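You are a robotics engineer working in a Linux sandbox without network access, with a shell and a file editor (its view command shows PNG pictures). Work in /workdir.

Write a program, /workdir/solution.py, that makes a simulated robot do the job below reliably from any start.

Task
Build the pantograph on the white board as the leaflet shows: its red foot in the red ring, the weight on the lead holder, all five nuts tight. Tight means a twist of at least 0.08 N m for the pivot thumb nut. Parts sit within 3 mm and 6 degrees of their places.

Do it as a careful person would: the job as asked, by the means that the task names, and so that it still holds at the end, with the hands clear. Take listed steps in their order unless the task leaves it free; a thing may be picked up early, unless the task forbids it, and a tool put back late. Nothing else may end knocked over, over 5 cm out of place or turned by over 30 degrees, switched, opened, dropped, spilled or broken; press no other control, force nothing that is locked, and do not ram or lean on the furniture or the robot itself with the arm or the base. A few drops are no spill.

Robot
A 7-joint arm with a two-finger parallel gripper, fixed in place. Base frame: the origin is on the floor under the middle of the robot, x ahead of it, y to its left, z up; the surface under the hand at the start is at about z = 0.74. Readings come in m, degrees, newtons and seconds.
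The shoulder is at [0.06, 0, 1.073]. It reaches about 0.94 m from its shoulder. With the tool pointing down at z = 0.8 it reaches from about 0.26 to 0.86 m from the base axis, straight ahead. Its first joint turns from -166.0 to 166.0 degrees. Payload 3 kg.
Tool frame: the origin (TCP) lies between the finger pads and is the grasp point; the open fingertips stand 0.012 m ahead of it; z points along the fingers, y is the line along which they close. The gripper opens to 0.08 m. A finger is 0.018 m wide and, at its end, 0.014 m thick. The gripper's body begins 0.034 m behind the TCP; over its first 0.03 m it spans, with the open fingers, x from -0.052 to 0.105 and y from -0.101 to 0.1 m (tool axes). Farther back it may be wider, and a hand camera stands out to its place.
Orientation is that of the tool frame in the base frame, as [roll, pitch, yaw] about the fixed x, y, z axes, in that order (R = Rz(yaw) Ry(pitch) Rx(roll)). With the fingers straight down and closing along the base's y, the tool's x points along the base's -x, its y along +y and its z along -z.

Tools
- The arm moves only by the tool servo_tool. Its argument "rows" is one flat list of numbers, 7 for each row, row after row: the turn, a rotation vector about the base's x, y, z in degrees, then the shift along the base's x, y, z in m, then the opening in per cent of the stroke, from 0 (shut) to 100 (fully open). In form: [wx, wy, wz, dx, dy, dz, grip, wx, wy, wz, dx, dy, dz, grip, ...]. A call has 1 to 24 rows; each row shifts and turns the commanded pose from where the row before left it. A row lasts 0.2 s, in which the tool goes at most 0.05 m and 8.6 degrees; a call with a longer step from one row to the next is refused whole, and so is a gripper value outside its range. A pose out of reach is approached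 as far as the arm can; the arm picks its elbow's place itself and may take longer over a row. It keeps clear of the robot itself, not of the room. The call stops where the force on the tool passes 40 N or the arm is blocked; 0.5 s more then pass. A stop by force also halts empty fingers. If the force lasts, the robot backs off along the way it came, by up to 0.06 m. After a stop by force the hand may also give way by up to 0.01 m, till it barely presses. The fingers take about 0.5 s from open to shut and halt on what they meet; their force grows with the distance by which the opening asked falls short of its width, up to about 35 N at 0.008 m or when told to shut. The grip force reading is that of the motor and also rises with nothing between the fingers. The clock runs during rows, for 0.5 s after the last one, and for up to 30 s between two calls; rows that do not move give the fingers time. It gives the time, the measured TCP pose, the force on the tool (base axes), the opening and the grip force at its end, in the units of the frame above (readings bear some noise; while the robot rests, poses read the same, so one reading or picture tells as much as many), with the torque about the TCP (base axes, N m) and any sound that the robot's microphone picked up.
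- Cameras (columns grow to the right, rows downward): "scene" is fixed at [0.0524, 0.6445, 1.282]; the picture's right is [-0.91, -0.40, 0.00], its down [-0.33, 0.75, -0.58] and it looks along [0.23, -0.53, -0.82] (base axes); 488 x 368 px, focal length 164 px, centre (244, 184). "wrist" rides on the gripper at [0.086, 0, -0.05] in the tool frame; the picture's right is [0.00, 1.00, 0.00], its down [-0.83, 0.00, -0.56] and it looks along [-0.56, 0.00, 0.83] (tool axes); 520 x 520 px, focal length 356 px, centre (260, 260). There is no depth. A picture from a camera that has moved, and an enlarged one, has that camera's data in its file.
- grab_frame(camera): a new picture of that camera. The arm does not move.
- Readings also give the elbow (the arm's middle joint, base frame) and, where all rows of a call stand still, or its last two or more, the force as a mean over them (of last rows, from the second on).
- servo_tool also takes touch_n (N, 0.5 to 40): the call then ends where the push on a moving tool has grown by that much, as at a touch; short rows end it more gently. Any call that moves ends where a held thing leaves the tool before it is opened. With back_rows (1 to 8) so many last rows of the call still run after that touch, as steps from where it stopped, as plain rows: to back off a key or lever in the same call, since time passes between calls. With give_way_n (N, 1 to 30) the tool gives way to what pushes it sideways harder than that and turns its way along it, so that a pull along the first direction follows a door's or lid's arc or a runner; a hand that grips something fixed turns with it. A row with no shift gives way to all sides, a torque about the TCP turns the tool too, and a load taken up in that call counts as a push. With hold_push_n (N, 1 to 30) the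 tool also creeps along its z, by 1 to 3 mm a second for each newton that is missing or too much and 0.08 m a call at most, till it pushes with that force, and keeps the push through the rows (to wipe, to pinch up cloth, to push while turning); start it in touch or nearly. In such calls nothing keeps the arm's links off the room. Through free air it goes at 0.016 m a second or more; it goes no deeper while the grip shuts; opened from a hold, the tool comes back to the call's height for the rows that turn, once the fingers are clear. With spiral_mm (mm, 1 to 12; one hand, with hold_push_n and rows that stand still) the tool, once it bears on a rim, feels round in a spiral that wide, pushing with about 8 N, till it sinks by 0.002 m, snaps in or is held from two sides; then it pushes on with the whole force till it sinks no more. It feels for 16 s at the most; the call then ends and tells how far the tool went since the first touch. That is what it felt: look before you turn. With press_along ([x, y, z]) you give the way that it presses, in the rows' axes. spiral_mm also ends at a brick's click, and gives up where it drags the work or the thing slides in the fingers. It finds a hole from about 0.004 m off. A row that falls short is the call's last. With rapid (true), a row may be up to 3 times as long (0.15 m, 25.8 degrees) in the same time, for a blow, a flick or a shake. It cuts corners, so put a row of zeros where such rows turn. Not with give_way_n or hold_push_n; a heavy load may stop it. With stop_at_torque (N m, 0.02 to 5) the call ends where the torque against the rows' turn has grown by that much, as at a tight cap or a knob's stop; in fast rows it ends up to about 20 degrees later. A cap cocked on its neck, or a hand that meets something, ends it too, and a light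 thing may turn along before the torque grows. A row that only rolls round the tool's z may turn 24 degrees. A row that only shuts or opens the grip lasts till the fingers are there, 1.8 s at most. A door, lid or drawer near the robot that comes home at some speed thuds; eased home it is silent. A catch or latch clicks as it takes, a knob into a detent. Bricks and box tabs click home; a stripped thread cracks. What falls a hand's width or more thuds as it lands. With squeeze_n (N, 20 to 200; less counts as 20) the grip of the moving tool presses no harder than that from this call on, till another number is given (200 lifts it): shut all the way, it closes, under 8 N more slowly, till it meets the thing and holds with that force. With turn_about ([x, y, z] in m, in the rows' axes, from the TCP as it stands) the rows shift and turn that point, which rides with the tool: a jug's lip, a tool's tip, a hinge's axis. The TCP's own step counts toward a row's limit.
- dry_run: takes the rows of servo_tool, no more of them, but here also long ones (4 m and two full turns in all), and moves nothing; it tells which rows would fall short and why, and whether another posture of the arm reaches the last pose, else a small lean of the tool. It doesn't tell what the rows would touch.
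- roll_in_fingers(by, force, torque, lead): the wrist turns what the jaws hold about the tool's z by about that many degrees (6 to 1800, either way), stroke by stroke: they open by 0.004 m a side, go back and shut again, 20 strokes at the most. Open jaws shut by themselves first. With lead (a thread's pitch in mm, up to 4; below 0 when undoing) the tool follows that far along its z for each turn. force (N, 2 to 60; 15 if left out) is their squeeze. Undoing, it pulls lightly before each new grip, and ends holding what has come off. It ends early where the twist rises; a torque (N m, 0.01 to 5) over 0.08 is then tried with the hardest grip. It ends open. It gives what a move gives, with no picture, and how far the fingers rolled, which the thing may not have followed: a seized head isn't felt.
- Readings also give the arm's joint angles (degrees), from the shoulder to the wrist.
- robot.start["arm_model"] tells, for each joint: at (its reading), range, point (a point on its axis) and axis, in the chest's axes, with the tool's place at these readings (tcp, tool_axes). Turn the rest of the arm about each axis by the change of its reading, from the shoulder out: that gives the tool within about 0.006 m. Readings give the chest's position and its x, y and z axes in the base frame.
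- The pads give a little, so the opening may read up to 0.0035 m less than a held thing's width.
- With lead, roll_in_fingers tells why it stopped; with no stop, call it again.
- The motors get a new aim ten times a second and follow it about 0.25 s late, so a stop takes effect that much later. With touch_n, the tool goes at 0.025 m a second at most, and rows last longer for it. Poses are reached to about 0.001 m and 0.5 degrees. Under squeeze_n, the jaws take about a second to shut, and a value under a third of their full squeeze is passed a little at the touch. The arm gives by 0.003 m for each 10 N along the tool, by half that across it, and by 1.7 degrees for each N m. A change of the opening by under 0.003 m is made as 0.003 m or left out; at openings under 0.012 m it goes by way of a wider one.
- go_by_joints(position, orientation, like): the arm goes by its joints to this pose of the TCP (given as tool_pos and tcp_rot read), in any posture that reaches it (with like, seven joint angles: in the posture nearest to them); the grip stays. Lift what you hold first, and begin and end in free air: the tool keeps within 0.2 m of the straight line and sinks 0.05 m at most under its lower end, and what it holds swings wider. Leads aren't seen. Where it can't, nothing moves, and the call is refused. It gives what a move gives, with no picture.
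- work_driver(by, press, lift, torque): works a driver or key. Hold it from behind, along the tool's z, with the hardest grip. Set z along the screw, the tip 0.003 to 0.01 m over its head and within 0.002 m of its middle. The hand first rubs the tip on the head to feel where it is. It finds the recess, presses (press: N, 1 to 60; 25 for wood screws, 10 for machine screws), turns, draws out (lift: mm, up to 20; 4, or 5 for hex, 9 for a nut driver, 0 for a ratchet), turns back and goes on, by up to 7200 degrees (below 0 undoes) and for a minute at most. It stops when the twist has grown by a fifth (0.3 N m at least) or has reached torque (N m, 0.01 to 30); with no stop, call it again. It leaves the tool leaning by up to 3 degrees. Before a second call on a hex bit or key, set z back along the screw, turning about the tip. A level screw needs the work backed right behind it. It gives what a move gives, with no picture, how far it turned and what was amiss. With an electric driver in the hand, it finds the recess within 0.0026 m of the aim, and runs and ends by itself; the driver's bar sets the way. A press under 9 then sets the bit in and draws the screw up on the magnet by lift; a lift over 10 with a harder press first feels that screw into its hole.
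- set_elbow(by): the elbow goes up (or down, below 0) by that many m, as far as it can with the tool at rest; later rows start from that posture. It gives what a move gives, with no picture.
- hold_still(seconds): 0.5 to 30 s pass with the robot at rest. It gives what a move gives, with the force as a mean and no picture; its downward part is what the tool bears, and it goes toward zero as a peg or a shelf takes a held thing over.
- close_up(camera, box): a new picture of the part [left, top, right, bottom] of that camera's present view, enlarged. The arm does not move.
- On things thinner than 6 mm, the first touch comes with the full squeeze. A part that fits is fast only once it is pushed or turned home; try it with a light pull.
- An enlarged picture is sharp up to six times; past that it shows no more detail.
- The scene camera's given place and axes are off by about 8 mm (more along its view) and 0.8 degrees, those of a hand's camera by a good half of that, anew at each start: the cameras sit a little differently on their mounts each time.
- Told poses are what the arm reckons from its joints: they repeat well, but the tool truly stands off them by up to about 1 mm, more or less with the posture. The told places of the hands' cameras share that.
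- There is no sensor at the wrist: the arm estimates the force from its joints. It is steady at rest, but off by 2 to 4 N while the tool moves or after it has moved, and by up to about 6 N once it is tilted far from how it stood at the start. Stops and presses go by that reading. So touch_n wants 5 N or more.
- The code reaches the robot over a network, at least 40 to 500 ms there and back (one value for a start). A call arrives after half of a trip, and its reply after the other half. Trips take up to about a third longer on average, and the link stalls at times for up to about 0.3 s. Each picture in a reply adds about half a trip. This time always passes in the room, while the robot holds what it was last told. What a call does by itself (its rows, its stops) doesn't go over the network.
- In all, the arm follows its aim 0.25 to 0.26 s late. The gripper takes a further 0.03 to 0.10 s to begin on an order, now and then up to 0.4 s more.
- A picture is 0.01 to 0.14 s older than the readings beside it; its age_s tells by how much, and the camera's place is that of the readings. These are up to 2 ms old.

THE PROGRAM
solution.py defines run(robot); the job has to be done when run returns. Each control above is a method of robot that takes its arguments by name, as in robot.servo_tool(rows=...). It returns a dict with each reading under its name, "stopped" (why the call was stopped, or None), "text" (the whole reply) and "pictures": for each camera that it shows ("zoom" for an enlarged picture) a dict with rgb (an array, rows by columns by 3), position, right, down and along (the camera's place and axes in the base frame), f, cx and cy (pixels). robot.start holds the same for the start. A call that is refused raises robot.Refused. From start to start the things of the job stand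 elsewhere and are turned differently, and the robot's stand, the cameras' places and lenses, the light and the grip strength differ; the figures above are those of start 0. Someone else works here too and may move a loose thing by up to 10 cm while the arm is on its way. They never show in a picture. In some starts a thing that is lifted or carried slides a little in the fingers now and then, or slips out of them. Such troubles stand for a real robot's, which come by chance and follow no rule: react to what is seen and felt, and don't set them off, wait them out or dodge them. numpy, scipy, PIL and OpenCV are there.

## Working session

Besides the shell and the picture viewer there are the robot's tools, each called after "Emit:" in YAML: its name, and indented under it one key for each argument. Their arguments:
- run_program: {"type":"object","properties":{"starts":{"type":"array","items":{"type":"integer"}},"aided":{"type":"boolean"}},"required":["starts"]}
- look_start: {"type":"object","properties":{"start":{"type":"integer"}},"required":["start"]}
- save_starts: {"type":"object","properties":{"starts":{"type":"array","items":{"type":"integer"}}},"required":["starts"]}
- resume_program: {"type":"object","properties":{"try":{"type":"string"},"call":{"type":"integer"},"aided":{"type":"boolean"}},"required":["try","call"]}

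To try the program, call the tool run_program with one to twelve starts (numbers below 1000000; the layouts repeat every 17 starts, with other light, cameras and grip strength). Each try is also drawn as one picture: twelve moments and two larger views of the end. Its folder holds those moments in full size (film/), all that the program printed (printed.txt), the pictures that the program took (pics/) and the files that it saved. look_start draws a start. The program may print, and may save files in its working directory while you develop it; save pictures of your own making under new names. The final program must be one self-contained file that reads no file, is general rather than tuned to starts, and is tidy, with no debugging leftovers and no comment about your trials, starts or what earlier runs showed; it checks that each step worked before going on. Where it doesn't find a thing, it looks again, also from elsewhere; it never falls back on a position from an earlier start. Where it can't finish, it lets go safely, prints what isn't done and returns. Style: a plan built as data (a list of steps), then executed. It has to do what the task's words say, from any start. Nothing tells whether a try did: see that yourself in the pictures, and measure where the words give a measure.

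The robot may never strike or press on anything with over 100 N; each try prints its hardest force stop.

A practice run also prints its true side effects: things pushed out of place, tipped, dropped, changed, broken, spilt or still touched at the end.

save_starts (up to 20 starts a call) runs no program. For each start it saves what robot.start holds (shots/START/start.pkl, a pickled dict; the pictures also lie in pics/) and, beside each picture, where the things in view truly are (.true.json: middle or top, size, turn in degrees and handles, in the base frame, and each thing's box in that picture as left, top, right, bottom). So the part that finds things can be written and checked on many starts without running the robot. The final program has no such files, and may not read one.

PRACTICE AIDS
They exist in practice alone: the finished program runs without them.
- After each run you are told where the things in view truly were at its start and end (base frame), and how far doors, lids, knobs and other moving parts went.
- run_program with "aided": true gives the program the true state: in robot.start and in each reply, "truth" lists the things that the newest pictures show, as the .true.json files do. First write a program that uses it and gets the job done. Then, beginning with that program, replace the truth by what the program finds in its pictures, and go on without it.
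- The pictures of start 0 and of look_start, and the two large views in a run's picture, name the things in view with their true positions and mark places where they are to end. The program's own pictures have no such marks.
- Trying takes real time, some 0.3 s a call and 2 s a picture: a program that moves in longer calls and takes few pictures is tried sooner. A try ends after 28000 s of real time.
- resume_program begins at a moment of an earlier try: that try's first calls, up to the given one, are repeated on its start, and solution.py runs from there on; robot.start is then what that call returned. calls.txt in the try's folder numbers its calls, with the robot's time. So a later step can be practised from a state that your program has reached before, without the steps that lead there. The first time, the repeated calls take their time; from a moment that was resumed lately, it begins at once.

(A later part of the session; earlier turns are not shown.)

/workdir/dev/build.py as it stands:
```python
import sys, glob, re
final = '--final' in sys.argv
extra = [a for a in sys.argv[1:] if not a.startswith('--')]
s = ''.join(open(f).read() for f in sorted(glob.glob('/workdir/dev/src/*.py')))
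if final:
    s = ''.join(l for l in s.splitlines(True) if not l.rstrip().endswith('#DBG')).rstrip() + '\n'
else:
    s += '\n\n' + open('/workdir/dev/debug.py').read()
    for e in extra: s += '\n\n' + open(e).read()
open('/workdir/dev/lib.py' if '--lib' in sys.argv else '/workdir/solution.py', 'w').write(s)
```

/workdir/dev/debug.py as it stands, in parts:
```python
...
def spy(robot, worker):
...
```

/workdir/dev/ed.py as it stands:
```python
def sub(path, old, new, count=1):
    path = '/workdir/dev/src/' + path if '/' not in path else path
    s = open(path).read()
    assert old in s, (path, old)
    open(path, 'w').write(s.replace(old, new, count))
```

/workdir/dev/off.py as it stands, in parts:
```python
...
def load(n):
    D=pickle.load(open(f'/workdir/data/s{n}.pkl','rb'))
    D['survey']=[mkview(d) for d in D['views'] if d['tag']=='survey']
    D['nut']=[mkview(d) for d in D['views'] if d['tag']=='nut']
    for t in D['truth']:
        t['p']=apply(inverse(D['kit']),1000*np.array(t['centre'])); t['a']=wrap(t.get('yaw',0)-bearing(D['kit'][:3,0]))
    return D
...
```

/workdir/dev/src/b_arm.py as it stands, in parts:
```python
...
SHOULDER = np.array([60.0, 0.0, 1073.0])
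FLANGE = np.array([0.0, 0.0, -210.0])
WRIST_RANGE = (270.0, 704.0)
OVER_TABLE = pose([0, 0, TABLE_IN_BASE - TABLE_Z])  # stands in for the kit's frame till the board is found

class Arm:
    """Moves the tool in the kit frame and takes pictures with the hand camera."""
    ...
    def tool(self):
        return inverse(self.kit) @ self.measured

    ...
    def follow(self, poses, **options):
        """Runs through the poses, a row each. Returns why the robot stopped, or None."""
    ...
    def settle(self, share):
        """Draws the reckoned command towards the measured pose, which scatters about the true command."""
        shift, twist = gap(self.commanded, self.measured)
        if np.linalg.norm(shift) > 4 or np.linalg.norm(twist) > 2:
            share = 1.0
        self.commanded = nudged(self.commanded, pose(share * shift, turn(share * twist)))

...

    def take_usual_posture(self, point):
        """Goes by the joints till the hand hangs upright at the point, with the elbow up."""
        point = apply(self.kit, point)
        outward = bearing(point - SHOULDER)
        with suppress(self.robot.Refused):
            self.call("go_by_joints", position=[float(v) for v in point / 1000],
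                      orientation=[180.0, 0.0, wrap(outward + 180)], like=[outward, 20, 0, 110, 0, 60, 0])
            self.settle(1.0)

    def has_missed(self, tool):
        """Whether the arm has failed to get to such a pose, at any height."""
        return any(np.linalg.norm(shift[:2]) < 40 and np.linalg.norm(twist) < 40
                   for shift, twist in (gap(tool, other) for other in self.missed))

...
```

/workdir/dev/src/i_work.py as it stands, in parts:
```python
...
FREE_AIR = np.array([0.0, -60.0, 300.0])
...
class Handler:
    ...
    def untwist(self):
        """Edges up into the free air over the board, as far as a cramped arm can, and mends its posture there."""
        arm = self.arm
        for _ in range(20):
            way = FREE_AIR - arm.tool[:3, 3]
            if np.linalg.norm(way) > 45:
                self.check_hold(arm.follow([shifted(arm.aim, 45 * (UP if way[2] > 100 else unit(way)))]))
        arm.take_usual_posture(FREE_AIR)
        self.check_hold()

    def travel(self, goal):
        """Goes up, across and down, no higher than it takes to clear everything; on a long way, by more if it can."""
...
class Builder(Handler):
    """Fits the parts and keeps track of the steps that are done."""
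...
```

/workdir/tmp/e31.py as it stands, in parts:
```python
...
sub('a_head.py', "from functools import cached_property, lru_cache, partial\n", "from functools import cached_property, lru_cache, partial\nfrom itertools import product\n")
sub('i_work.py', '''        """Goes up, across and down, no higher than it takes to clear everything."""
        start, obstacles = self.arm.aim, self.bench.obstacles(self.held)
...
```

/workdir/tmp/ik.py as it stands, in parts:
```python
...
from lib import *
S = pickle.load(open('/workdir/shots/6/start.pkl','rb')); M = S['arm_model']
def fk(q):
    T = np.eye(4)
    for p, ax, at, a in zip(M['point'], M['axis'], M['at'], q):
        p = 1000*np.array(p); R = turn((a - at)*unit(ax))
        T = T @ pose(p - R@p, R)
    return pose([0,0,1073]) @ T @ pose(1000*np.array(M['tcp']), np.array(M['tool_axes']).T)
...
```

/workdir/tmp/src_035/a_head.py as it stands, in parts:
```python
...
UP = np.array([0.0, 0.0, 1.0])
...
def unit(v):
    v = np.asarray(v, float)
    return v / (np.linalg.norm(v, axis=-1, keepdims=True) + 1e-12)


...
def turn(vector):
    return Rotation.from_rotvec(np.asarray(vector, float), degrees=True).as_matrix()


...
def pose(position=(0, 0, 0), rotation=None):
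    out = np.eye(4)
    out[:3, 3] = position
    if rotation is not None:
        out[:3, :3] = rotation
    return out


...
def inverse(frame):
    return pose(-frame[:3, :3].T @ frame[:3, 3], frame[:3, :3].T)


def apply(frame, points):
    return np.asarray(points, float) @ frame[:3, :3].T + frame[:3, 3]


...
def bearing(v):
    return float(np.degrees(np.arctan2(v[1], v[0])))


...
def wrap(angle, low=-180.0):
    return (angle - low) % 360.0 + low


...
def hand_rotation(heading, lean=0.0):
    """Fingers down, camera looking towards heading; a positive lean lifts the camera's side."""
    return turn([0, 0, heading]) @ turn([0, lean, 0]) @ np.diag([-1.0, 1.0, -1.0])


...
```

Emit:
run_program:
  starts: [108,86]

```text
start 108: the program ran to its end; ended at 199 s after 100 calls; force stops 0; side effects: none; picture: runs/036_start108/film.png
truly, at the start (base frame, m): long pale bar middle [0.332, 0.502, 0.765], turned 45.0 degrees; short pale bar middle [0.221, 0.666, 0.76], turned 67.0 degrees; long dark bar middle [0.704, 0.163, 0.769], turned -128.0 degrees; short dark bar middle [0.689, 0.06, 0.764], turned 45.0 degrees; ring weight middle [0.837, 0.208, 0.755], turned 80.0 degrees; pivot thumb nut middle [0.756, 0.064, 0.755], turned -33.0 degrees; pivot thumb nut middle [0.886, 0.168, 0.755], turned 59.0 degrees; white drawing board middle [0.509, 0.325, 0.764], turned -45.0 degrees; pantograph kit board middle [0.509, 0.325, 0.76], turned -45.0 degrees; pantograph leaflet middle [0.748, 0.529, 0.873], turned -43.0 degrees
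truly, at the end (base frame, m): long pale bar middle [0.332, 0.502, 0.765], turned 45.0 degrees; short pale bar middle [0.221, 0.666, 0.76], turned 67.0 degrees; long dark bar middle [0.704, 0.163, 0.769], turned -128.0 degrees; short dark bar middle [0.689, 0.06, 0.764], turned 45.0 degrees; ring weight middle [0.837, 0.208, 0.755], turned 80.0 degrees; pivot thumb nut middle [0.775, 0.118, 0.755], turned 81.0 degrees; pivot thumb nut middle [0.886, 0.168, 0.755], turned 59.0 degrees; white drawing board middle [0.509, 0.325, 0.764], turned -45.0 degrees; pantograph kit board middle [0.509, 0.325, 0.76], turned -45.0 degrees; pantograph leaflet middle [0.748, 0.529, 0.873], turned -43.0 degrees
CASE 0
rest [ -1. -59. 300.] [ 35.  -8.  -0. 130.  -0.  58.   0.]  t 60.3
  at [378. 140. 110.] [  6.  58.   5.  66.  20.  37. -51.]  t 63.4
  at [-190.  -19.  111.] [121.  31. -54. 141.  36.   4.  20.]  t 67.1
  at [-285.   14.  110.] [128.  43. -57. 127.  35.  18.  35.]  t 68.4
  refused it found no way there; nothing moved
  travelled [-156.  -76.  119.] [116.  16. -60. 141.  26.  33. -20.]  t 72.3
CASE 1
rest [ -0. -59. 300.] [ 35.  -8.   0. 130.  -0.  58.  -0.]  t 80.1
  at [377. 140. 112.] [  6.  57.   5.  67.  20.  36. -51.]  t 83.3
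  at [-191.  -20.  111.] [120.  31. -54. 141.  35.   4.  22.]  t 86.9
  at [-301.  -61.  111.] [144.  40. -64. 138.  38.  16.  39.]  t 88.2
  at [-300.  -61.  110.] [125.  29. -56. 129.  38.  40.  28.]  t 89.7
  refused it found no way there; nothing moved
  travelled [-155.  -76.  119.] [114.  15. -59. 141.  25.  33. -20.]  t 93.2
CASE 2
rest [ -1. -60. 300.] [ 34.  -8.   1. 130.   0.  58.  -0.]  t 101.6
  at [298. 101. 111.] [ -10.   46.   24.   98.  -35.    9. -169.]  t 108.3
  at [ -99. -100.  110.] [ 110.   17.  -54.  162.   12.  -20. -156.]  t 111.4
  at [-300. -100.  110.] [ 149.   35.  -63.  149.   32.    2. -142.]  t 113.3
  forced [-299. -100.  231.] [   5.  -24.   70.  150.  -10.   18. -117.]  t 120.8
  travelled [-154.  -76.  120.] [-50. -31. 106. 139.  48.  42. -36.]  t 126.1
CASE 3
rest [ -1. -60. 300.] [ 34.  -8.   1. 130.   0.  58.  -0.]  t 133.4
  at [-200.  100.  120.] [ 31.  30.  24. 119.  16.  11. -50.]  t 136.2
  at [ 100. -101.  110.] [-38.  17.  61. 148.  47.   6. -92.]  t 138.9
  at [ 300. -120.  110.] [-38.  25.  38. 128.  25.  24. -91.]  t 141.0
  forced [ 299. -120.  229.] [-75.  25.  75. 128.   1.  35. -69.]  t 144.1
  travelled [-155.  -75.  120.] [-75. -12. 130. 142.  17.  32. -14.]  t 147.9
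CASE 4
rest [ -0. -59. 300.] [ 32.  -8.   3. 130.   0.  58.  -0.]  t 157.6
  at [-202.  100.  121.] [  24.   33.   24.  119.  -56.    1. -149.]  t 165.1
  at [  99. -101.  110.] [ 55.  10. -32. 144.  88.  25.  59.]  t 175.7
  at [ 301. -121.  111.] [ 39.  28. -43. 124.  75.  49.  57.]  t 177.5
  at [ 299. -120.  111.] [ 56.  36. -55. 119.  43.  46.  90.]  t 179.2
  forced [ 299. -121.  231.] [-107.  -78.   81.  113.   76.   94.   75.]  t 186.4
  travelled [-156.  -74.  119.] [-42. -78.  91. 135.  82.  81. -51.]  t 191.4

start 86: the program ran to its end; ended at 228 s after 102 calls; force stops 0; side effects: none; picture: runs/036_start86/film.png
truly, at the start (base frame, m): long pale bar middle [0.726, 0.156, 0.765], turned 0.0 degrees; short pale bar middle [0.58, 0.235, 0.765], turned 0.0 degrees; long dark bar middle [0.641, -0.33, 0.769], turned 0.0 degrees; short dark bar middle [0.58, -0.395, 0.764], turned 0.0 degrees; lead holder middle [0.75, 0.235, 0.789], turned -90.0 degrees; ring weight middle [0.778, -0.453, 0.755], turned -176.0 degrees; pivot thumb nut middle [0.557, -0.446, 0.755], turned -117.0 degrees; pivot thumb nut middle [0.479, -0.456, 0.755], turned 158.0 degrees; pivot thumb nut middle [0.608, -0.463, 0.755], turned 26.0 degrees; pivot thumb nut middle [0.763, -0.397, 0.755], turned 66.0 degrees; pivot thumb nut middle [0.683, -0.395, 0.755], turned 20.0 degrees; white drawing board middle [0.64, -0.08, 0.764], turned -90.0 degrees; pantograph kit board middle [0.64, -0.08, 0.76], turned -90.0 degrees; pantograph leaflet middle [0.948, -0.093, 0.873], turned -90.0 degrees
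truly, at the end (base frame, m): long pale bar middle [0.726, 0.156, 0.765], turned 0.0 degrees; short pale bar middle [0.58, 0.235, 0.765], turned 0.0 degrees; long dark bar middle [0.641, -0.33, 0.769], turned 0.0 degrees; short dark bar middle [0.58, -0.395, 0.764], turned 0.0 degrees; ring weight middle [0.778, -0.453, 0.755], turned -176.0 degrees; pivot thumb nut middle [0.557, -0.446, 0.755], turned -117.0 degrees; pivot thumb nut middle [0.479, -0.456, 0.755], turned 158.0 degrees; pivot thumb nut middle [0.608, -0.463, 0.755], turned 26.0 degrees; pivot thumb nut middle [0.763, -0.397, 0.755], turned 66.0 degrees; pivot thumb nut middle [0.683, -0.395, 0.755], turned 20.0 degrees; white drawing board middle [0.64, -0.08, 0.764], turned -90.0 degrees; pantograph kit board middle [0.64, -0.08, 0.76], turned -90.0 degrees; pantograph leaflet middle [0.948, -0.093, 0.873], turned -90.0 degrees
CASE 0
rest [ -0. -60. 301.] [ -3.  -3.  -5. 124.  -0.  59.   0.]  t 66.1
  at [377. 140. 111.] [-36.  63.   4.  56.  18.  40. -47.]  t 70.0
  at [-190.  -19.  110.] [ 68.  32. -50. 135.  25.   7.  29.]  t 74.5
  at [-286.   13.  109.] [ 76.  43. -53. 121.  27.  20.  41.]  t 76.0
  forced [-284.   13.  230.] [-83. -73.  91. 116.  68.  56.  15.]  t 84.3
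  travelled [-156.  -76.  120.] [-94. -56. 100. 130.  68.  63. -44.]  t 86.9
CASE 1
rest [ -0. -60. 300.] [-12.  -3.   4. 124.   0.  59.  -0.]  t 96.7
  at [378. 140. 111.] [-37.  63.   4.  56.  18.  40. -47.]  t 99.8
  at [-190.  -20.  110.] [ 69.  33. -50. 135.  26.   6.  28.]  t 103.8
  at [-302.  -60.  110.] [ 91.  40. -60. 133.  30.  17.  44.]  t 105.2
  at [-300.  -60.  110.] [ 70.  30. -48. 123.  34.  41.  30.]  t 106.9
  forced [-300.  -61.  231.] [-85. -79.  80. 115.  76.  94.   9.]  t 114.1
  travelled [-155.  -76.  119.] [-91. -81.  91. 129.  84.  83. -49.]  t 116.5
CASE 2
rest [  0. -60. 301.] [-12.  -3.   3. 124.   0.  59.  -0.]  t 128.3
  at [298. 100. 112.] [ -51.   49.   23.   92.  -34.   12. -169.]  t 135.1
  at [-101. -101.  110.] [  65.   22.  -58.  157.   -5.  -17. -140.]  t 138.3
  at [-300. -100.  110.] [  94.   33.  -61.  144.    7.    2. -124.]  t 140.2
  forced [-299. -100.  230.] [ -51.  -14.   77.  143.  -28.   21. -106.]  t 148.0
  travelled [-155.  -74.  120.] [-103.  -32.  113.  132.   46.   44.  -33.]  t 153.4
CASE 3
rest [  0. -59. 301.] [-13.  -3.   4. 124.   0.  59.  -0.]  t 163.2
  at [-200.  100.  121.] [-11.  34.  22. 112.  13.  14. -47.]  t 166.2
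  at [ 101. -101.  110.] [-76.  20.  55. 145.  34.   4. -79.]  t 169.0
  at [ 300. -120.  110.] [-80.  28.  38. 125.  21.  22. -85.]  t 171.1
  forced [ 299. -120.  230.] [-113.   27.   72.  125.   -2.   34.  -64.]  t 174.3
  travelled [-154.  -75.  119.] [-46.  21.  53. 134. -28.  37.  19.]  t 178.3
CASE 4
rest [ -1. -60. 301.] [-16.  -3.   7. 124.   0.  59.  -1.]  t 186.5
  at [-199.  101.  118.] [ -22.   38.   27.  112.  -52.    5. -153.]  t 194.4
  at [ 101. -101.  109.] [  7.  14. -27. 139.  88.  26.  62.]  t 205.2
  at [ 301. -121.  110.] [ -9.  29. -37. 120.  74.  46.  61.]  t 207.2
  at [ 300. -120.  110.] [  9.  38. -51. 115.  41.  47.  95.]  t 209.1
  forced [ 300. -120.  229.] [ 29.  58. -87. 110.  60.  77.  85.]  t 212.3
  travelled [-156.  -76.  119.] [ 80.  37. -71. 132.  51.  47. -36.]  t 217.5
```

```bash
cd /workdir; sed -n '632,637p' runs/035_start108/calls.txt | cut -c1-160; cat > tmp/x_flip2.py <<'E'
def run(robot):
    if 'wrist' not in robot.start.get('pictures', {}):
        robot.start['pictures'] = robot.grab_frame(camera='wrist')['pictures']
    b = Builder(robot); spy(robot, b); arm = b.arm
    arm.kit = np.array([[0.70731, 0.7069, 0.0, 509.15393], [-0.7069, 0.70731, 0.0, 324.55799], [0.0, 0.0, 1.0, 759.09679], [0.0, 0.0, 0.0, 1.0]])
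    arm.opening = 0.0 if arm.width < 40 else 80.0
    def q(tag): print(tag, arm.tool[:3, 3].round(), np.round(arm.reply['joint angles']), 'FLIPPED' * arm.flipped, 't', arm.reply['t'], 'w', arm.width)
    call = arm.call
    def loud(control, **kw):
        try:
            r = call(control, **kw)
        except robot.Refused as e:
            print('refused', control, e); raise
        q(control); return r
    arm.call = loud
    q('start')
    b.travel(pose((-155, -75, 120), hand_rotation(100, 0)))
E
python3 dev/build.py tmp/x_flip2.py
```

```text
632 957.3 s servo_tool
633 962.8 s servo_tool
634 965.0 s servo_tool
635 967.0 s servo_tool
636 968.0 s servo_tool
637 969.5 s servo_tool
```

Emit:
resume_program:
  try: "035_start108"
  call: 635

```text
start 108: the program crashed; ended at 985 s after 20 calls; force stops 0; side effects: pivot nut is still touched; picture: runs/037_start108/film.png
truly, at the start (base frame, m): long pale bar middle [0.332, 0.502, 0.765], turned 45.0 degrees; short pale bar middle [0.221, 0.666, 0.76], turned 67.0 degrees; long dark bar middle [0.704, 0.163, 0.769], turned -128.0 degrees; short dark bar middle [0.689, 0.06, 0.764], turned 45.0 degrees; ring weight middle [0.837, 0.208, 0.755], turned 80.0 degrees; pivot thumb nut middle [0.756, 0.064, 0.755], turned -33.0 degrees; pivot thumb nut middle [0.886, 0.168, 0.755], turned 59.0 degrees; white drawing board middle [0.509, 0.325, 0.764], turned -45.0 degrees; pantograph kit board middle [0.509, 0.325, 0.76], turned -45.0 degrees; pantograph leaflet middle [0.748, 0.529, 0.873], turned -43.0 degrees
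truly, at the end (base frame, m): long pale bar middle [0.467, 0.39, 0.775], turned 3.0 degrees; short pale bar middle [0.517, 0.274, 0.775], turned 3.0 degrees; long dark bar middle [0.577, 0.276, 0.778], turned -95.0 degrees; short dark bar middle [0.463, 0.33, 0.782], turned 85.0 degrees; ring weight middle [0.838, 0.208, 0.755], turned 80.0 degrees; pivot thumb nut middle [0.467, 0.39, 0.791], turned -16.0 degrees; pivot thumb nut middle [0.434, 0.314, 1.006], turned 49.0 degrees; pivot thumb nut middle [0.587, 0.397, 0.791], turned -89.0 degrees; white drawing board middle [0.51, 0.325, 0.764], turned -45.0 degrees; pantograph kit board middle [0.51, 0.325, 0.76], turned -45.0 degrees; pantograph leaflet middle [0.748, 0.529, 0.873], turned -43.0 degrees
vo_tool [-271.    8.  103.] [  89.   42.  -20.   93.  162.  -33. -106.] FLIPPED t 968.1 w 21.7
servo_tool [-270.    7.  113.] [  89.   40.  -20.   94.  161.  -33. -106.] FLIPPED t 969.0 w 21.7
servo_tool [-270.    6.  123.] [  91.   39.  -23.   95.  164.  -33. -109.] FLIPPED t 969.8 w 21.7
servo_tool [-269.    5.  134.] [  91.   38.  -23.   95.  164.  -33. -109.] FLIPPED t 970.7 w 21.7
servo_tool [-269.    4.  144.] [  92.   36.  -23.   96.  163.  -33. -108.] FLIPPED t 971.6 w 21.7
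servo_tool [-267.    3.  154.] [  92.   35.  -23.   97.  162.  -33. -108.] FLIPPED t 972.5 w 21.7
servo_tool [-266.    2.  164.] [  92.   33.  -23.   98.  162.  -33. -108.] FLIPPED t 973.4 w 21.7
servo_tool [-265.    1.  174.] [  94.   32.  -26.   99.  164.  -33. -110.] FLIPPED t 974.2 w 21.7
servo_tool [-265.    0.  184.] [  94.   31.  -26.  100.  163.  -33. -110.] FLIPPED t 975.1 w 21.7
servo_tool [-263.   -1.  194.] [  94.   29.  -26.  100.  162.  -33. -110.] FLIPPED t 976.0 w 21.7
servo_tool [-262.   -2.  204.] [  94.   27.  -26.  101.  161.  -33. -110.] FLIPPED t 976.8 w 21.7
servo_tool [-221.  -11.  219.] [  92.   22.  -26.  107.  159.  -31. -112.] FLIPPED t 977.8 w 21.7
servo_tool [-179.  -20.  235.] [  84.   16.  -21.  112.  154.  -31. -112.] FLIPPED t 978.7 w 21.7
servo_tool [-138.  -29.  250.] [  79.   11.  -20.  115.  155.  -30. -118.] FLIPPED t 979.7 w 21.7
servo_tool [-97. -38. 264.] [  73.    7.  -19.  117.  158.  -30. -126.] FLIPPED t 980.6 w 21.7
servo_tool [-56. -48. 280.] [  68.    4.  -20.  118.  162.  -30. -136.] FLIPPED t 981.5 w 21.7
servo_tool [-15. -56. 295.] [  42.    1.   -0.  118.  165.  -31. -144.] FLIPPED t 983.4 w 21.7
refused go_by_joints it found no way there; nothing moved
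servo_tool [-45. -61. 259.] [  -0.    7.   46.  118.  163.  -33. -148.] FLIPPED t 984.9 w 21.7
Traceback (most recent call last):
  File "solution.py", line 2569, in run
    b.travel(pose((-155, -75, 120), hand_rotation(100, 0)))
    ~~~~~~~~^^^^^^^^^^^^^^^^^^^^^^^^^^^^^^^^^^^^^^^^^^^^^^^
  File "solution.py", line 1789, in travel
    self.go(*way[::-2][::-1])
    ~~~~~~~^^^^^^^^^^^^^^^^^^
  File "solution.py", line 1750, in go
    raise Trouble(f"the hand did not get there: {stopped or 'out of reach'}")
<run_path>.Trouble: the hand did not get there: out of reach
```

```bash
cd /workdir; cp tmp/final_034.py solution.py; python3 dev/build.py --lib; python3 - <<'E'
import sys; sys.path.insert(0,'/workdir/tmp')
from ik import *
print({k:(np.round(v,3).tolist() if k!='note' else v) for k,v in M.items() if not isinstance(v,str)}); print([ (k,v) for k,v in M.items() if isinstance(v,str)])
print(S['chest position'], S['chest axes'])
a=np.array([42,1,0,118,165,-31,-144.]); b=np.array([35,-8,0,130,0,58,0.])
for s in np.linspace(0,1,9):
    T=fk(a+s*(b-a)); print(round(s,2),T[:3,3].round(), T[:3,2].round(2))
E
```

```text
Traceback (most recent call last):
  File "<stdin>", line 3, in <module>
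numpy._core._exceptions._UFuncOutputCastingError: Cannot cast ufunc 'multiply' output from dtype('float64') to dtype('bool') with casting rule 'same_kind'
```

```bash
cd /workdir; python3 - <<'E'
import sys; sys.path.insert(0,'/workdir/tmp')
from ik import *
print(M)
print([ (k,S[k]) for k in S if 'chest' in k])
a=np.array([42,1,0,118,165,-31,-144.]); b=np.array([35,-8,0,130,0,58,0.])
for s in np.linspace(0,1,9):
    T=fk(a+s*(b-a)); print(round(s,2),T[:3,3].round(), T[:3,2].round(2))
E
```

```text
{'at': [60.52, -27.44, 1.12, 151.63, 0.6, 55.79, 61.16], 'range': [[-164.0, 164.0], [-99.0, 99.0], [-164.0, 164.0], [6.0, 174.0], [-164.0, 164.0], [-33.0, 179.0], [-209.0, 119.0]], 'point': [[0.06, 0.0, 0.0], [0.06, 0.0, 0.0], [-0.0117, -0.1268, 0.2804], [0.023, -0.0622, 0.3185], [0.1977, 0.257, 0.1709], [0.1977, 0.257, 0.1709], [0.2402, 0.3342, 0.0639]], 'axis': [[0.0, 0.0, 1.0], [-0.8705, 0.4921, 0.0], [-0.2268, -0.4012, 0.8875], [-0.8789, 0.4769, -0.009], [0.399, 0.7246, -0.5619], [-0.8761, 0.4821, -0.0003], [0.0004, 0.0001, -1.0]], 'slides': [False, False, False, False, False, False, False], 'tcp': [0.2403, 0.3342, -0.0361], 'tool_axes': [[-1.0, -0.0003, -0.0004], [-0.0003, 1.0, 0.0001], [0.0004, 0.0001, -1.0]]}
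[('chest position', [-0.0, 0.0001, 1.0729]), ('chest axes', [[1.0, 0.0002, 0.0], [-0.0002, 1.0, 0.0], [0.0, 0.0, 1.0]])]
0.0 [ 459.  296. 1056.] [ 0.47  0.24 -0.85]
0.12 [ 525.  288. 1083.] [ 0.65  0.3  -0.7 ]
0.25 [ 569.  302. 1120.] [ 0.7   0.43 -0.56]
0.38 [ 585.  331. 1150.] [ 0.65  0.58 -0.49]
0.5 [ 576.  363. 1161.] [ 0.5   0.69 -0.52]
0.62 [ 548.  383. 1151.] [ 0.31  0.71 -0.63]
0.75 [ 513.  379. 1121.] [ 0.14  0.59 -0.8 ]
0.88 [ 483.  345. 1085.] [ 0.03  0.34 -0.94]
1.0 [ 466.  284. 1057.] [-0.  0. -1.]
```

```bash
cd /workdir; PYTHONPATH=dev python3 - <<'E'
from ed import sub
sub('b_arm.py', '''    def take_usual_posture(self, point):
        """Goes by the joints till the hand hangs upright at the point, with the elbow up."""
        point = apply(self.kit, point)
        outward = bearing(point - SHOULDER)
        with suppress(self.robot.Refused):
            self.call("go_by_joints", position=[float(v) for v in point / 1000],
                      orientation=[180.0, 0.0, wrap(outward + 180)], like=[outward, 20, 0, 110, 0, 60, 0])
            self.settle(1.0)
''', '''    def tool_at(self, angles):
        """The tool's pose in the base frame at these joint angles."""
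        model, chain = self.robot.start["arm_model"], pose(SHOULDER * UP)
        for point, axis, change in zip(1000 * np.array(model["point"]), model["axis"], angles - model["at"]):
            chain = chain @ pose(point, turn(change * unit(axis))) @ pose(-point)
        return chain @ pose(1000 * np.array(model["tcp"]), np.transpose(model["tool_axes"]))

    def go_by_joints(self, tool, like):
        orientation = Rotation.from_matrix(tool[:3, :3]).as_euler("xyz", degrees=True)
        with suppress(self.robot.Refused):
            self.call("go_by_joints", position=(tool[:3, 3] / 1000).tolist(), orientation=orientation.tolist(),
                      like=[float(angle) for angle in like])
            self.settle(1.0)

    def take_usual_posture(self, point):
        """Goes by the joints till the hand hangs at the point with the elbow up. A flipped wrist rolls back first."""
        angles, point = self.reply["joint angles"], apply(self.kit, point)
        outward = bearing(point - SHOULDER)
        if self.flipped:
            for stage in np.linspace(angles, [*angles[:4], *USUAL_WRIST], 5)[1:]:
                self.go_by_joints(self.tool_at(stage), stage)
        self.go_by_joints(pose(point, hand_rotation(outward)), [outward, 20, 0, 110, *USUAL_WRIST])
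''')
sub('b_arm.py', '''WRIST_RANGE = (270.0, 704.0)
''', '''WRIST_RANGE, USUAL_WRIST = (270.0, 704.0), (0.0, 60.0, 0.0)
''')
sub('i_work.py', '''        for _ in range(20):
            way = FREE_AIR''', '''        for _ in range(40):
            way = FREE_AIR''')
import pickle
M = pickle.load(open('/workdir/shots/6/start.pkl','rb'))['arm_model']
s = open('/workdir/tmp/x_flip2.py').read()
if 'arm_model' not in s:
    s = s.replace("    b = Builder(robot)", "    print('arm_model' in robot.start); robot.start.setdefault('arm_model', %r)\n    b = Builder(robot)" % M)
    s = s.replace("q(control); return r", "(control != 'servo_tool' or arm.tool[2,3] > 270) and q(control); return r")
    open('/workdir/tmp/x_flip2.py','w').write(s)
E
python3 dev/build.py tmp/x_flip2.py
```

```text
(no output)
```

Emit:
resume_program:
  try: "035_start108"
  call: 635

```text
start 108: the program crashed; ended at 986 s after 24 calls; force stops 0; side effects: pivot nut is still touched; picture: runs/038_start108/film.png
truly, at the start (base frame, m): long pale bar middle [0.332, 0.502, 0.765], turned 45.0 degrees; short pale bar middle [0.221, 0.666, 0.76], turned 67.0 degrees; long dark bar middle [0.704, 0.163, 0.769], turned -128.0 degrees; short dark bar middle [0.689, 0.06, 0.764], turned 45.0 degrees; ring weight middle [0.837, 0.208, 0.755], turned 80.0 degrees; pivot thumb nut middle [0.756, 0.064, 0.755], turned -33.0 degrees; pivot thumb nut middle [0.886, 0.168, 0.755], turned 59.0 degrees; white drawing board middle [0.509, 0.325, 0.764], turned -45.0 degrees; pantograph kit board middle [0.509, 0.325, 0.76], turned -45.0 degrees; pantograph leaflet middle [0.748, 0.529, 0.873], turned -43.0 degrees
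truly, at the end (base frame, m): long pale bar middle [0.467, 0.39, 0.775], turned 3.0 degrees; short pale bar middle [0.517, 0.274, 0.775], turned 3.0 degrees; long dark bar middle [0.577, 0.276, 0.778], turned -95.0 degrees; short dark bar middle [0.463, 0.33, 0.782], turned 85.0 degrees; ring weight middle [0.838, 0.208, 0.755], turned 80.0 degrees; pivot thumb nut middle [0.467, 0.39, 0.791], turned -16.0 degrees; pivot thumb nut middle [0.434, 0.314, 1.006], turned 49.0 degrees; pivot thumb nut middle [0.587, 0.397, 0.791], turned -89.0 degrees; white drawing board middle [0.51, 0.325, 0.764], turned -45.0 degrees; pantograph kit board middle [0.51, 0.325, 0.76], turned -45.0 degrees; pantograph leaflet middle [0.748, 0.529, 0.873], turned -43.0 degrees
True
start [-272.    9.   93.] [  88.   44.  -19.   91.  163.  -33. -106.] FLIPPED t 967.0 w 21.7
servo_tool [-56. -48. 280.] [  70.    4.  -22.  118.  162.  -30. -136.] FLIPPED t 981.4 w 21.7
servo_tool [-14. -56. 295.] [  39.    1.    3.  118.  165.  -31. -144.] FLIPPED t 983.6 w 21.7
refused go_by_joints it found no way there; nothing moved
refused go_by_joints it found no way there; nothing moved
refused go_by_joints it found no way there; nothing moved
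refused go_by_joints it found no way there; nothing moved
refused go_by_joints it found no way there; nothing moved
Traceback (most recent call last):
  File "solution.py", line 2584, in run
    b.travel(pose((-155, -75, 120), hand_rotation(100, 0)))
    ~~~~~~~~^^^^^^^^^^^^^^^^^^^^^^^^^^^^^^^^^^^^^^^^^^^^^^^
  File "solution.py", line 1803, in travel
    self.go(*way[::-2][::-1])
    ~~~~~~~^^^^^^^^^^^^^^^^^^
  File "solution.py", line 1764, in go
    raise Trouble(f"the hand did not get there: {stopped or 'out of reach'}")
<run_path>.Trouble: the hand did not get there: out of reach
```

```bash
cd /workdir; cat > tmp/x_flip3.py <<'E'
def take_usual_posture(self, point):
    point = apply(self.kit, point); outward = bearing(point - SHOULDER)
    for k in range(12):
        angles = np.array(self.reply["joint angles"])
        way = np.r_[0, 0, 0, 0, np.array(USUAL_WRIST) - angles[4:]]
        stages = [self.tool_at(angles + s * way / np.abs(way).max()) for s in (0, 7, 14, 21)]
        self.follow([self.aim @ inverse(stages[0]) @ s for s in stages[1:]])
        self.go_by_joints(pose(point, hand_rotation(outward)), [outward, 20, 0, 110, *USUAL_WRIST])
        if abs(self.reply["joint angles"][4]) < 30: break
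Arm.take_usual_posture = take_usual_posture
E
python3 dev/build.py tmp/x_flip2.py tmp/x_flip3.py
```

```text
(no output)
```

Emit:
resume_program:
  try: "035_start108"
  call: 635

```text
start 108: the program ran to its end; ended at 994 s after 25 calls; force stops 0; side effects: pivot nut is still touched; picture: runs/039_start108/film.png
truly, at the start (base frame, m): long pale bar middle [0.332, 0.502, 0.765], turned 45.0 degrees; short pale bar middle [0.221, 0.666, 0.76], turned 67.0 degrees; long dark bar middle [0.704, 0.163, 0.769], turned -128.0 degrees; short dark bar middle [0.689, 0.06, 0.764], turned 45.0 degrees; ring weight middle [0.837, 0.208, 0.755], turned 80.0 degrees; pivot thumb nut middle [0.756, 0.064, 0.755], turned -33.0 degrees; pivot thumb nut middle [0.886, 0.168, 0.755], turned 59.0 degrees; white drawing board middle [0.509, 0.325, 0.764], turned -45.0 degrees; pantograph kit board middle [0.509, 0.325, 0.76], turned -45.0 degrees; pantograph leaflet middle [0.748, 0.529, 0.873], turned -43.0 degrees
truly, at the end (base frame, m): long pale bar middle [0.467, 0.39, 0.775], turned 3.0 degrees; short pale bar middle [0.517, 0.274, 0.775], turned 3.0 degrees; nylon washer middle [0.467, 0.39, 0.776], turned 178.0 degrees; nylon washer middle [0.587, 0.397, 0.776], turned -170.0 degrees; long dark bar middle [0.577, 0.276, 0.778], turned -95.0 degrees; short dark bar middle [0.463, 0.33, 0.782], turned 85.0 degrees; lead holder middle [0.365, 0.626, 0.789], turned -45.0 degrees; pivot thumb nut middle [0.467, 0.39, 0.791], turned -16.0 degrees; pivot thumb nut middle [0.348, 0.382, 0.78], turned -83.0 degrees; pivot thumb nut middle [0.343, 0.378, 0.868], turned 81.0 degrees; pivot thumb nut middle [0.587, 0.397, 0.791],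 turned -89.0 degrees; white drawing board middle [0.51, 0.325, 0.764], turned -45.0 degrees; pantograph kit board middle [0.51, 0.325, 0.76], turned -45.0 degrees; pantograph leaflet middle [0.748, 0.529, 0.873], turned -43.0 degrees
True
start [-272.    9.   93.] [  88.   44.  -19.   91.  163.  -33. -106.] FLIPPED t 967.0 w 21.7
servo_tool [-55. -48. 280.] [  69.    4.  -21.  118.  162.  -30. -135.] FLIPPED t 981.6 w 21.7
servo_tool [-14. -56. 296.] [  42.    1.   -0.  118.  165.  -31. -144.] FLIPPED t 983.7 w 21.7
servo_tool [ 31.  -3. 324.] [  41.    1.    0.  117.  147.  -19. -129.] FLIPPED t 985.0 w 21.7
refused go_by_joints it found no way there; nothing moved
servo_tool [ 46.  48. 364.] [  40.    2.    0.  116.  132.   -8. -117.] FLIPPED t 986.6 w 21.7
refused go_by_joints it found no way there; nothing moved
servo_tool [ 35.  88. 399.] [ 38.   2.   3. 116. 111.   2. -98.]  t 988.1 w 21.7
go_by_joints [ -0. -60. 301.] [ 31.  -8.   4. 130.   0.  58.  -0.]  t 991.6 w 21.7
```

```bash
cd /workdir; PYTHONPATH=dev python3 - <<'E'
from ed import sub
s = open('/workdir/dev/src/b_arm.py').read()
a = s.index('    def go_by_joints(self, tool, like):'); b = s.index('    def has_missed')
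s = s[:a] + '''    def unroll_wrist(self):
        """Brings a flipped wrist back, by short moves that leave the other joints still."""
        for _ in range(10):
            angles = np.array(self.reply["joint angles"])
            way = unit([0, 0, 0, 0, *(USUAL_WRIST - angles[4:])])
            if abs(angles[4]) > 45:
                first, *stages = (self.tool_at(angles + angle * way) for angle in range(0, 31, 5))
                self.follow([self.aim @ inverse(first) @ stage for stage in stages])

    def take_usual_posture(self, point):
        """Goes by the joints till the hand hangs at the point, facing outward, with the elbow up."""
        point = apply(self.kit, point)
        outward = bearing(point - SHOULDER)
        with suppress(self.robot.Refused):
            self.call("go_by_joints", position=(point / 1000).tolist(), orientation=[180, 0, wrap(outward + 180)],
                      like=[outward, 20, 0, 110, *USUAL_WRIST])
            self.settle(1.0)

''' + s[b:]
open('/workdir/dev/src/b_arm.py','w').write(s)
sub('i_work.py', '''        arm.take_usual_posture(FREE_AIR)
''', '''        if arm.flipped:
            arm.unroll_wrist()
        arm.take_usual_posture(FREE_AIR)
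''')
E
python3 dev/build.py tmp/x_flip2.py
```

```text
(no output)
```

Emit:
resume_program:
  try: "035_start108"
  call: 635

```text
start 108: the program ran to its end; ended at 1001 s after 27 calls; force stops 0; side effects: pivot nut is still touched; picture: runs/040_start108/film.png
truly, at the start (base frame, m): long pale bar middle [0.332, 0.502, 0.765], turned 45.0 degrees; short pale bar middle [0.221, 0.666, 0.76], turned 67.0 degrees; long dark bar middle [0.704, 0.163, 0.769], turned -128.0 degrees; short dark bar middle [0.689, 0.06, 0.764], turned 45.0 degrees; ring weight middle [0.837, 0.208, 0.755], turned 80.0 degrees; pivot thumb nut middle [0.756, 0.064, 0.755], turned -33.0 degrees; pivot thumb nut middle [0.886, 0.168, 0.755], turned 59.0 degrees; white drawing board middle [0.509, 0.325, 0.764], turned -45.0 degrees; pantograph kit board middle [0.509, 0.325, 0.76], turned -45.0 degrees; pantograph leaflet middle [0.748, 0.529, 0.873], turned -43.0 degrees
truly, at the end (base frame, m): long pale bar middle [0.467, 0.39, 0.775], turned 3.0 degrees; short pale bar middle [0.517, 0.274, 0.775], turned 3.0 degrees; nylon washer middle [0.467, 0.39, 0.776], turned 178.0 degrees; nylon washer middle [0.587, 0.397, 0.776], turned -170.0 degrees; long dark bar middle [0.577, 0.276, 0.778], turned -95.0 degrees; short dark bar middle [0.463, 0.33, 0.782], turned 85.0 degrees; lead holder middle [0.365, 0.626, 0.789], turned -45.0 degrees; pivot thumb nut middle [0.467, 0.39, 0.791], turned -16.0 degrees; pivot thumb nut middle [0.348, 0.382, 0.78], turned -83.0 degrees; pivot thumb nut middle [0.341, 0.376, 0.865], turned 82.0 degrees; pivot thumb nut middle [0.587, 0.397, 0.791], turned -89.0 degrees; white drawing board middle [0.51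, 0.325, 0.764], turned -45.0 degrees; pantograph kit board middle [0.51, 0.325, 0.76], turned -45.0 degrees; pantograph leaflet middle [0.748, 0.529, 0.873], turned -43.0 degrees
True
start [-272.    9.   93.] [  88.   44.  -19.   91.  163.  -33. -106.] FLIPPED t 967.0 w 21.7
servo_tool [-56. -47. 280.] [  70.    4.  -22.  118.  162.  -30. -136.] FLIPPED t 981.7 w 21.5
servo_tool [-15. -57. 295.] [  47.    1.   -5.  118.  165.  -31. -144.] FLIPPED t 984.1 w 21.5
servo_tool [ 31.  -4. 325.] [  46.    2.   -6.  117.  149.  -20. -132.] FLIPPED t 986.0 w 21.5
servo_tool [ 50.  46. 363.] [  48.    2.   -8.  116.  134.   -8. -118.] FLIPPED t 987.8 w 21.5
servo_tool [ 41.  86. 400.] [  46.    2.   -6.  116.  112.    2. -100.]  t 989.7 w 21.5
servo_tool [  8. 113. 419.] [ 46.   2.  -5. 116.  92.  13. -82.]  t 991.5 w 21.5
servo_tool [-33. 120. 418.] [ 45.   2.  -5. 116.  71.  24. -64.]  t 993.4 w 21.5
servo_tool [-66. 106. 396.] [ 46.   2.  -6. 116.  49.  34. -44.]  t 995.3 w 21.5
servo_tool [-75.  74. 361.] [ 46.   2.  -6. 116.  29.  45. -26.]  t 997.1 w 21.5
go_by_joints [  1. -60. 300.] [ 34.  -8.   0. 130.   0.  58.  -0.]  t 998.6 w 21.5
```

```bash
cd /workdir; python3 dev/build.py --final; python3 dev/names.py | grep -v 'unused local'; awk 'length>120' solution.py; grep -n -i 'DBG\|_log\|trace\|spy\|truth\|open(\|pickle\|import ' solution.py; md5sum solution.py; wc -l solution.py; cp solution.py tmp/final_041.py; rm -rf tmp/src_041; cp -r dev/src tmp/src_041; diff tmp/final_034.py solution.py
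```

```text
unused globals ['run']
unused members []
unknown members []
long lines []
6:from collections import Counter
7:from contextlib import suppress
8:from dataclasses import dataclass
9:from functools import cached_property, lru_cache, partial
10:from itertools import product
11:from typing import Callable
13:import cv2
14:import numpy as np
15:from scipy.optimize import least_squares
16:from scipy.spatial import cKDTree
17:from scipy.spatial.transform import Rotation
ac40d6235d51b12f2dfd19d12e3d1876  solution.py
2469 solution.py
224c224
< WRIST_RANGE = (270.0, 704.0)
---
> WRIST_RANGE, USUAL_WRIST = (270.0, 704.0), (0.0, 60.0, 0.0)
242a243
>         self.missed = []
343,346c344,369
<     def untwist(self):
<         """Goes by the joints to the usual posture for the tool's present pose."""
<         position = self.reply["tool_pos"]
<         like = [bearing(1000 * np.array(position) - SHOULDER), 20, 0, 110, 0, 60, self.reply["joint angles"][6]]
---
>     @property
>     def flipped(self):
>         """Whether the wrist is rolled over and bent backwards, where its joints soon come to their ends."""
>         roll, bend = self.reply["joint angles"][4:6]
>         return abs(roll) > 90 and bend < 0
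> 
>     def tool_at(self, angles):
>         """The tool's pose in the base frame at these joint angles."""
>         model, chain = self.robot.start["arm_model"], pose(SHOULDER * UP)
>         for point, axis, change in zip(1000 * np.array(model["point"]), model["axis"], angles - model["at"]):
>             chain = chain @ pose(point, turn(change * unit(axis))) @ pose(-point)
>         return chain @ pose(1000 * np.array(model["tcp"]), np.transpose(model["tool_axes"]))
> 
>     def unroll_wrist(self):
>         """Brings a flipped wrist back, by short moves that leave the other joints still."""
>         for _ in range(10):
>             angles = np.array(self.reply["joint angles"])
>             way = unit([0, 0, 0, 0, *(USUAL_WRIST - angles[4:])])
>             if abs(angles[4]) > 45:
>                 first, *stages = (self.tool_at(angles + angle * way) for angle in range(0, 31, 5))
>                 self.follow([self.aim @ inverse(first) @ stage for stage in stages])
> 
>     def take_usual_posture(self, point):
>         """Goes by the joints till the hand hangs at the point, facing outward, with the elbow up."""
>         point = apply(self.kit, point)
>         outward = bearing(point - SHOULDER)
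348c371,372
<             self.call("go_by_joints", position=position, orientation=self.reply["tcp_rot"], like=like)
---
>             self.call("go_by_joints", position=(point / 1000).tolist(), orientation=[180, 0, wrap(outward + 180)],
>                       like=[outward, 20, 0, 110, *USUAL_WRIST])
350a375,379
>     def has_missed(self, tool):
>         """Whether the arm has failed to get to such a pose, at any height."""
>         return any(np.linalg.norm(shift[:2]) < 40 and np.linalg.norm(twist) < 40
>                    for shift, twist in (gap(tool, other) for other in self.missed))
> 
1482c1511
<             + (abs(arm.wrist_turn(tool) - 45) / 150) ** 4)
---
>             + (abs(arm.wrist_turn(tool) - 45) / 150) ** 4 + 2 * arm.has_missed(tool))
1698a1728
> FREE_AIR = np.array([0.0, -60.0, 300.0])
1708c1738
<         self.pads_aside, self.barred = 0.0, []
---
>         self.pads_aside = 0.0
1731c1761
<             self.barred.append(targets[-1])
---
>             self.arm.missed.append(targets[-1])
1742a1773,1784
>     def untwist(self):
>         """Edges up into the free air over the board, as far as a cramped arm can, and mends its posture there."""
>         arm = self.arm
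>         for _ in range(40):
>             way = FREE_AIR - arm.tool[:3, 3]
>             if np.linalg.norm(way) > 45:
>                 self.check_hold(arm.follow([shifted(arm.aim, 45 * (UP if way[2] > 100 else unit(way)))]))
>         if arm.flipped:
>             arm.unroll_wrist()
>         arm.take_usual_posture(FREE_AIR)
>         self.check_hold()
> 
1744a1787,1788
>         if self.arm.flipped:
>             self.untwist()
1773,1774c1817
<             self.travel(pose((0, -60, 300), hand_rotation(arm.outward((0, -60)))))
<             arm.untwist()
---
>             self.untwist()
1780c1823
<             return round(3 * hidden) + 3 * any(np.linalg.norm(gap(tool, other)[0]) < 40 for other in self.barred)
---
>             return round(3 * hidden) + 3 * arm.has_missed(tool)
1994a2038,2044
> def crooked_bar(aside, slack):
>     """The step whose bar is to be set straight next, or None. What the two long bars lie aside adds up at the lead."""
>     long_bars = {step: abs(off) for step, off in aside.items() if step.shape in (LONG_PALE, LONG_DARK)}
>     worse = max(long_bars, key=long_bars.get) if np.linalg.norm(list(long_bars.values())) > slack else None
>     return next((step for step, off in aside.items() if abs(off) > slack), worse)
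> 
> 
2294c2344
<             step = next((step for step in aside if abs(aside[step]) > slack), None)
---
>             step = crooked_bar(aside, slack)
```

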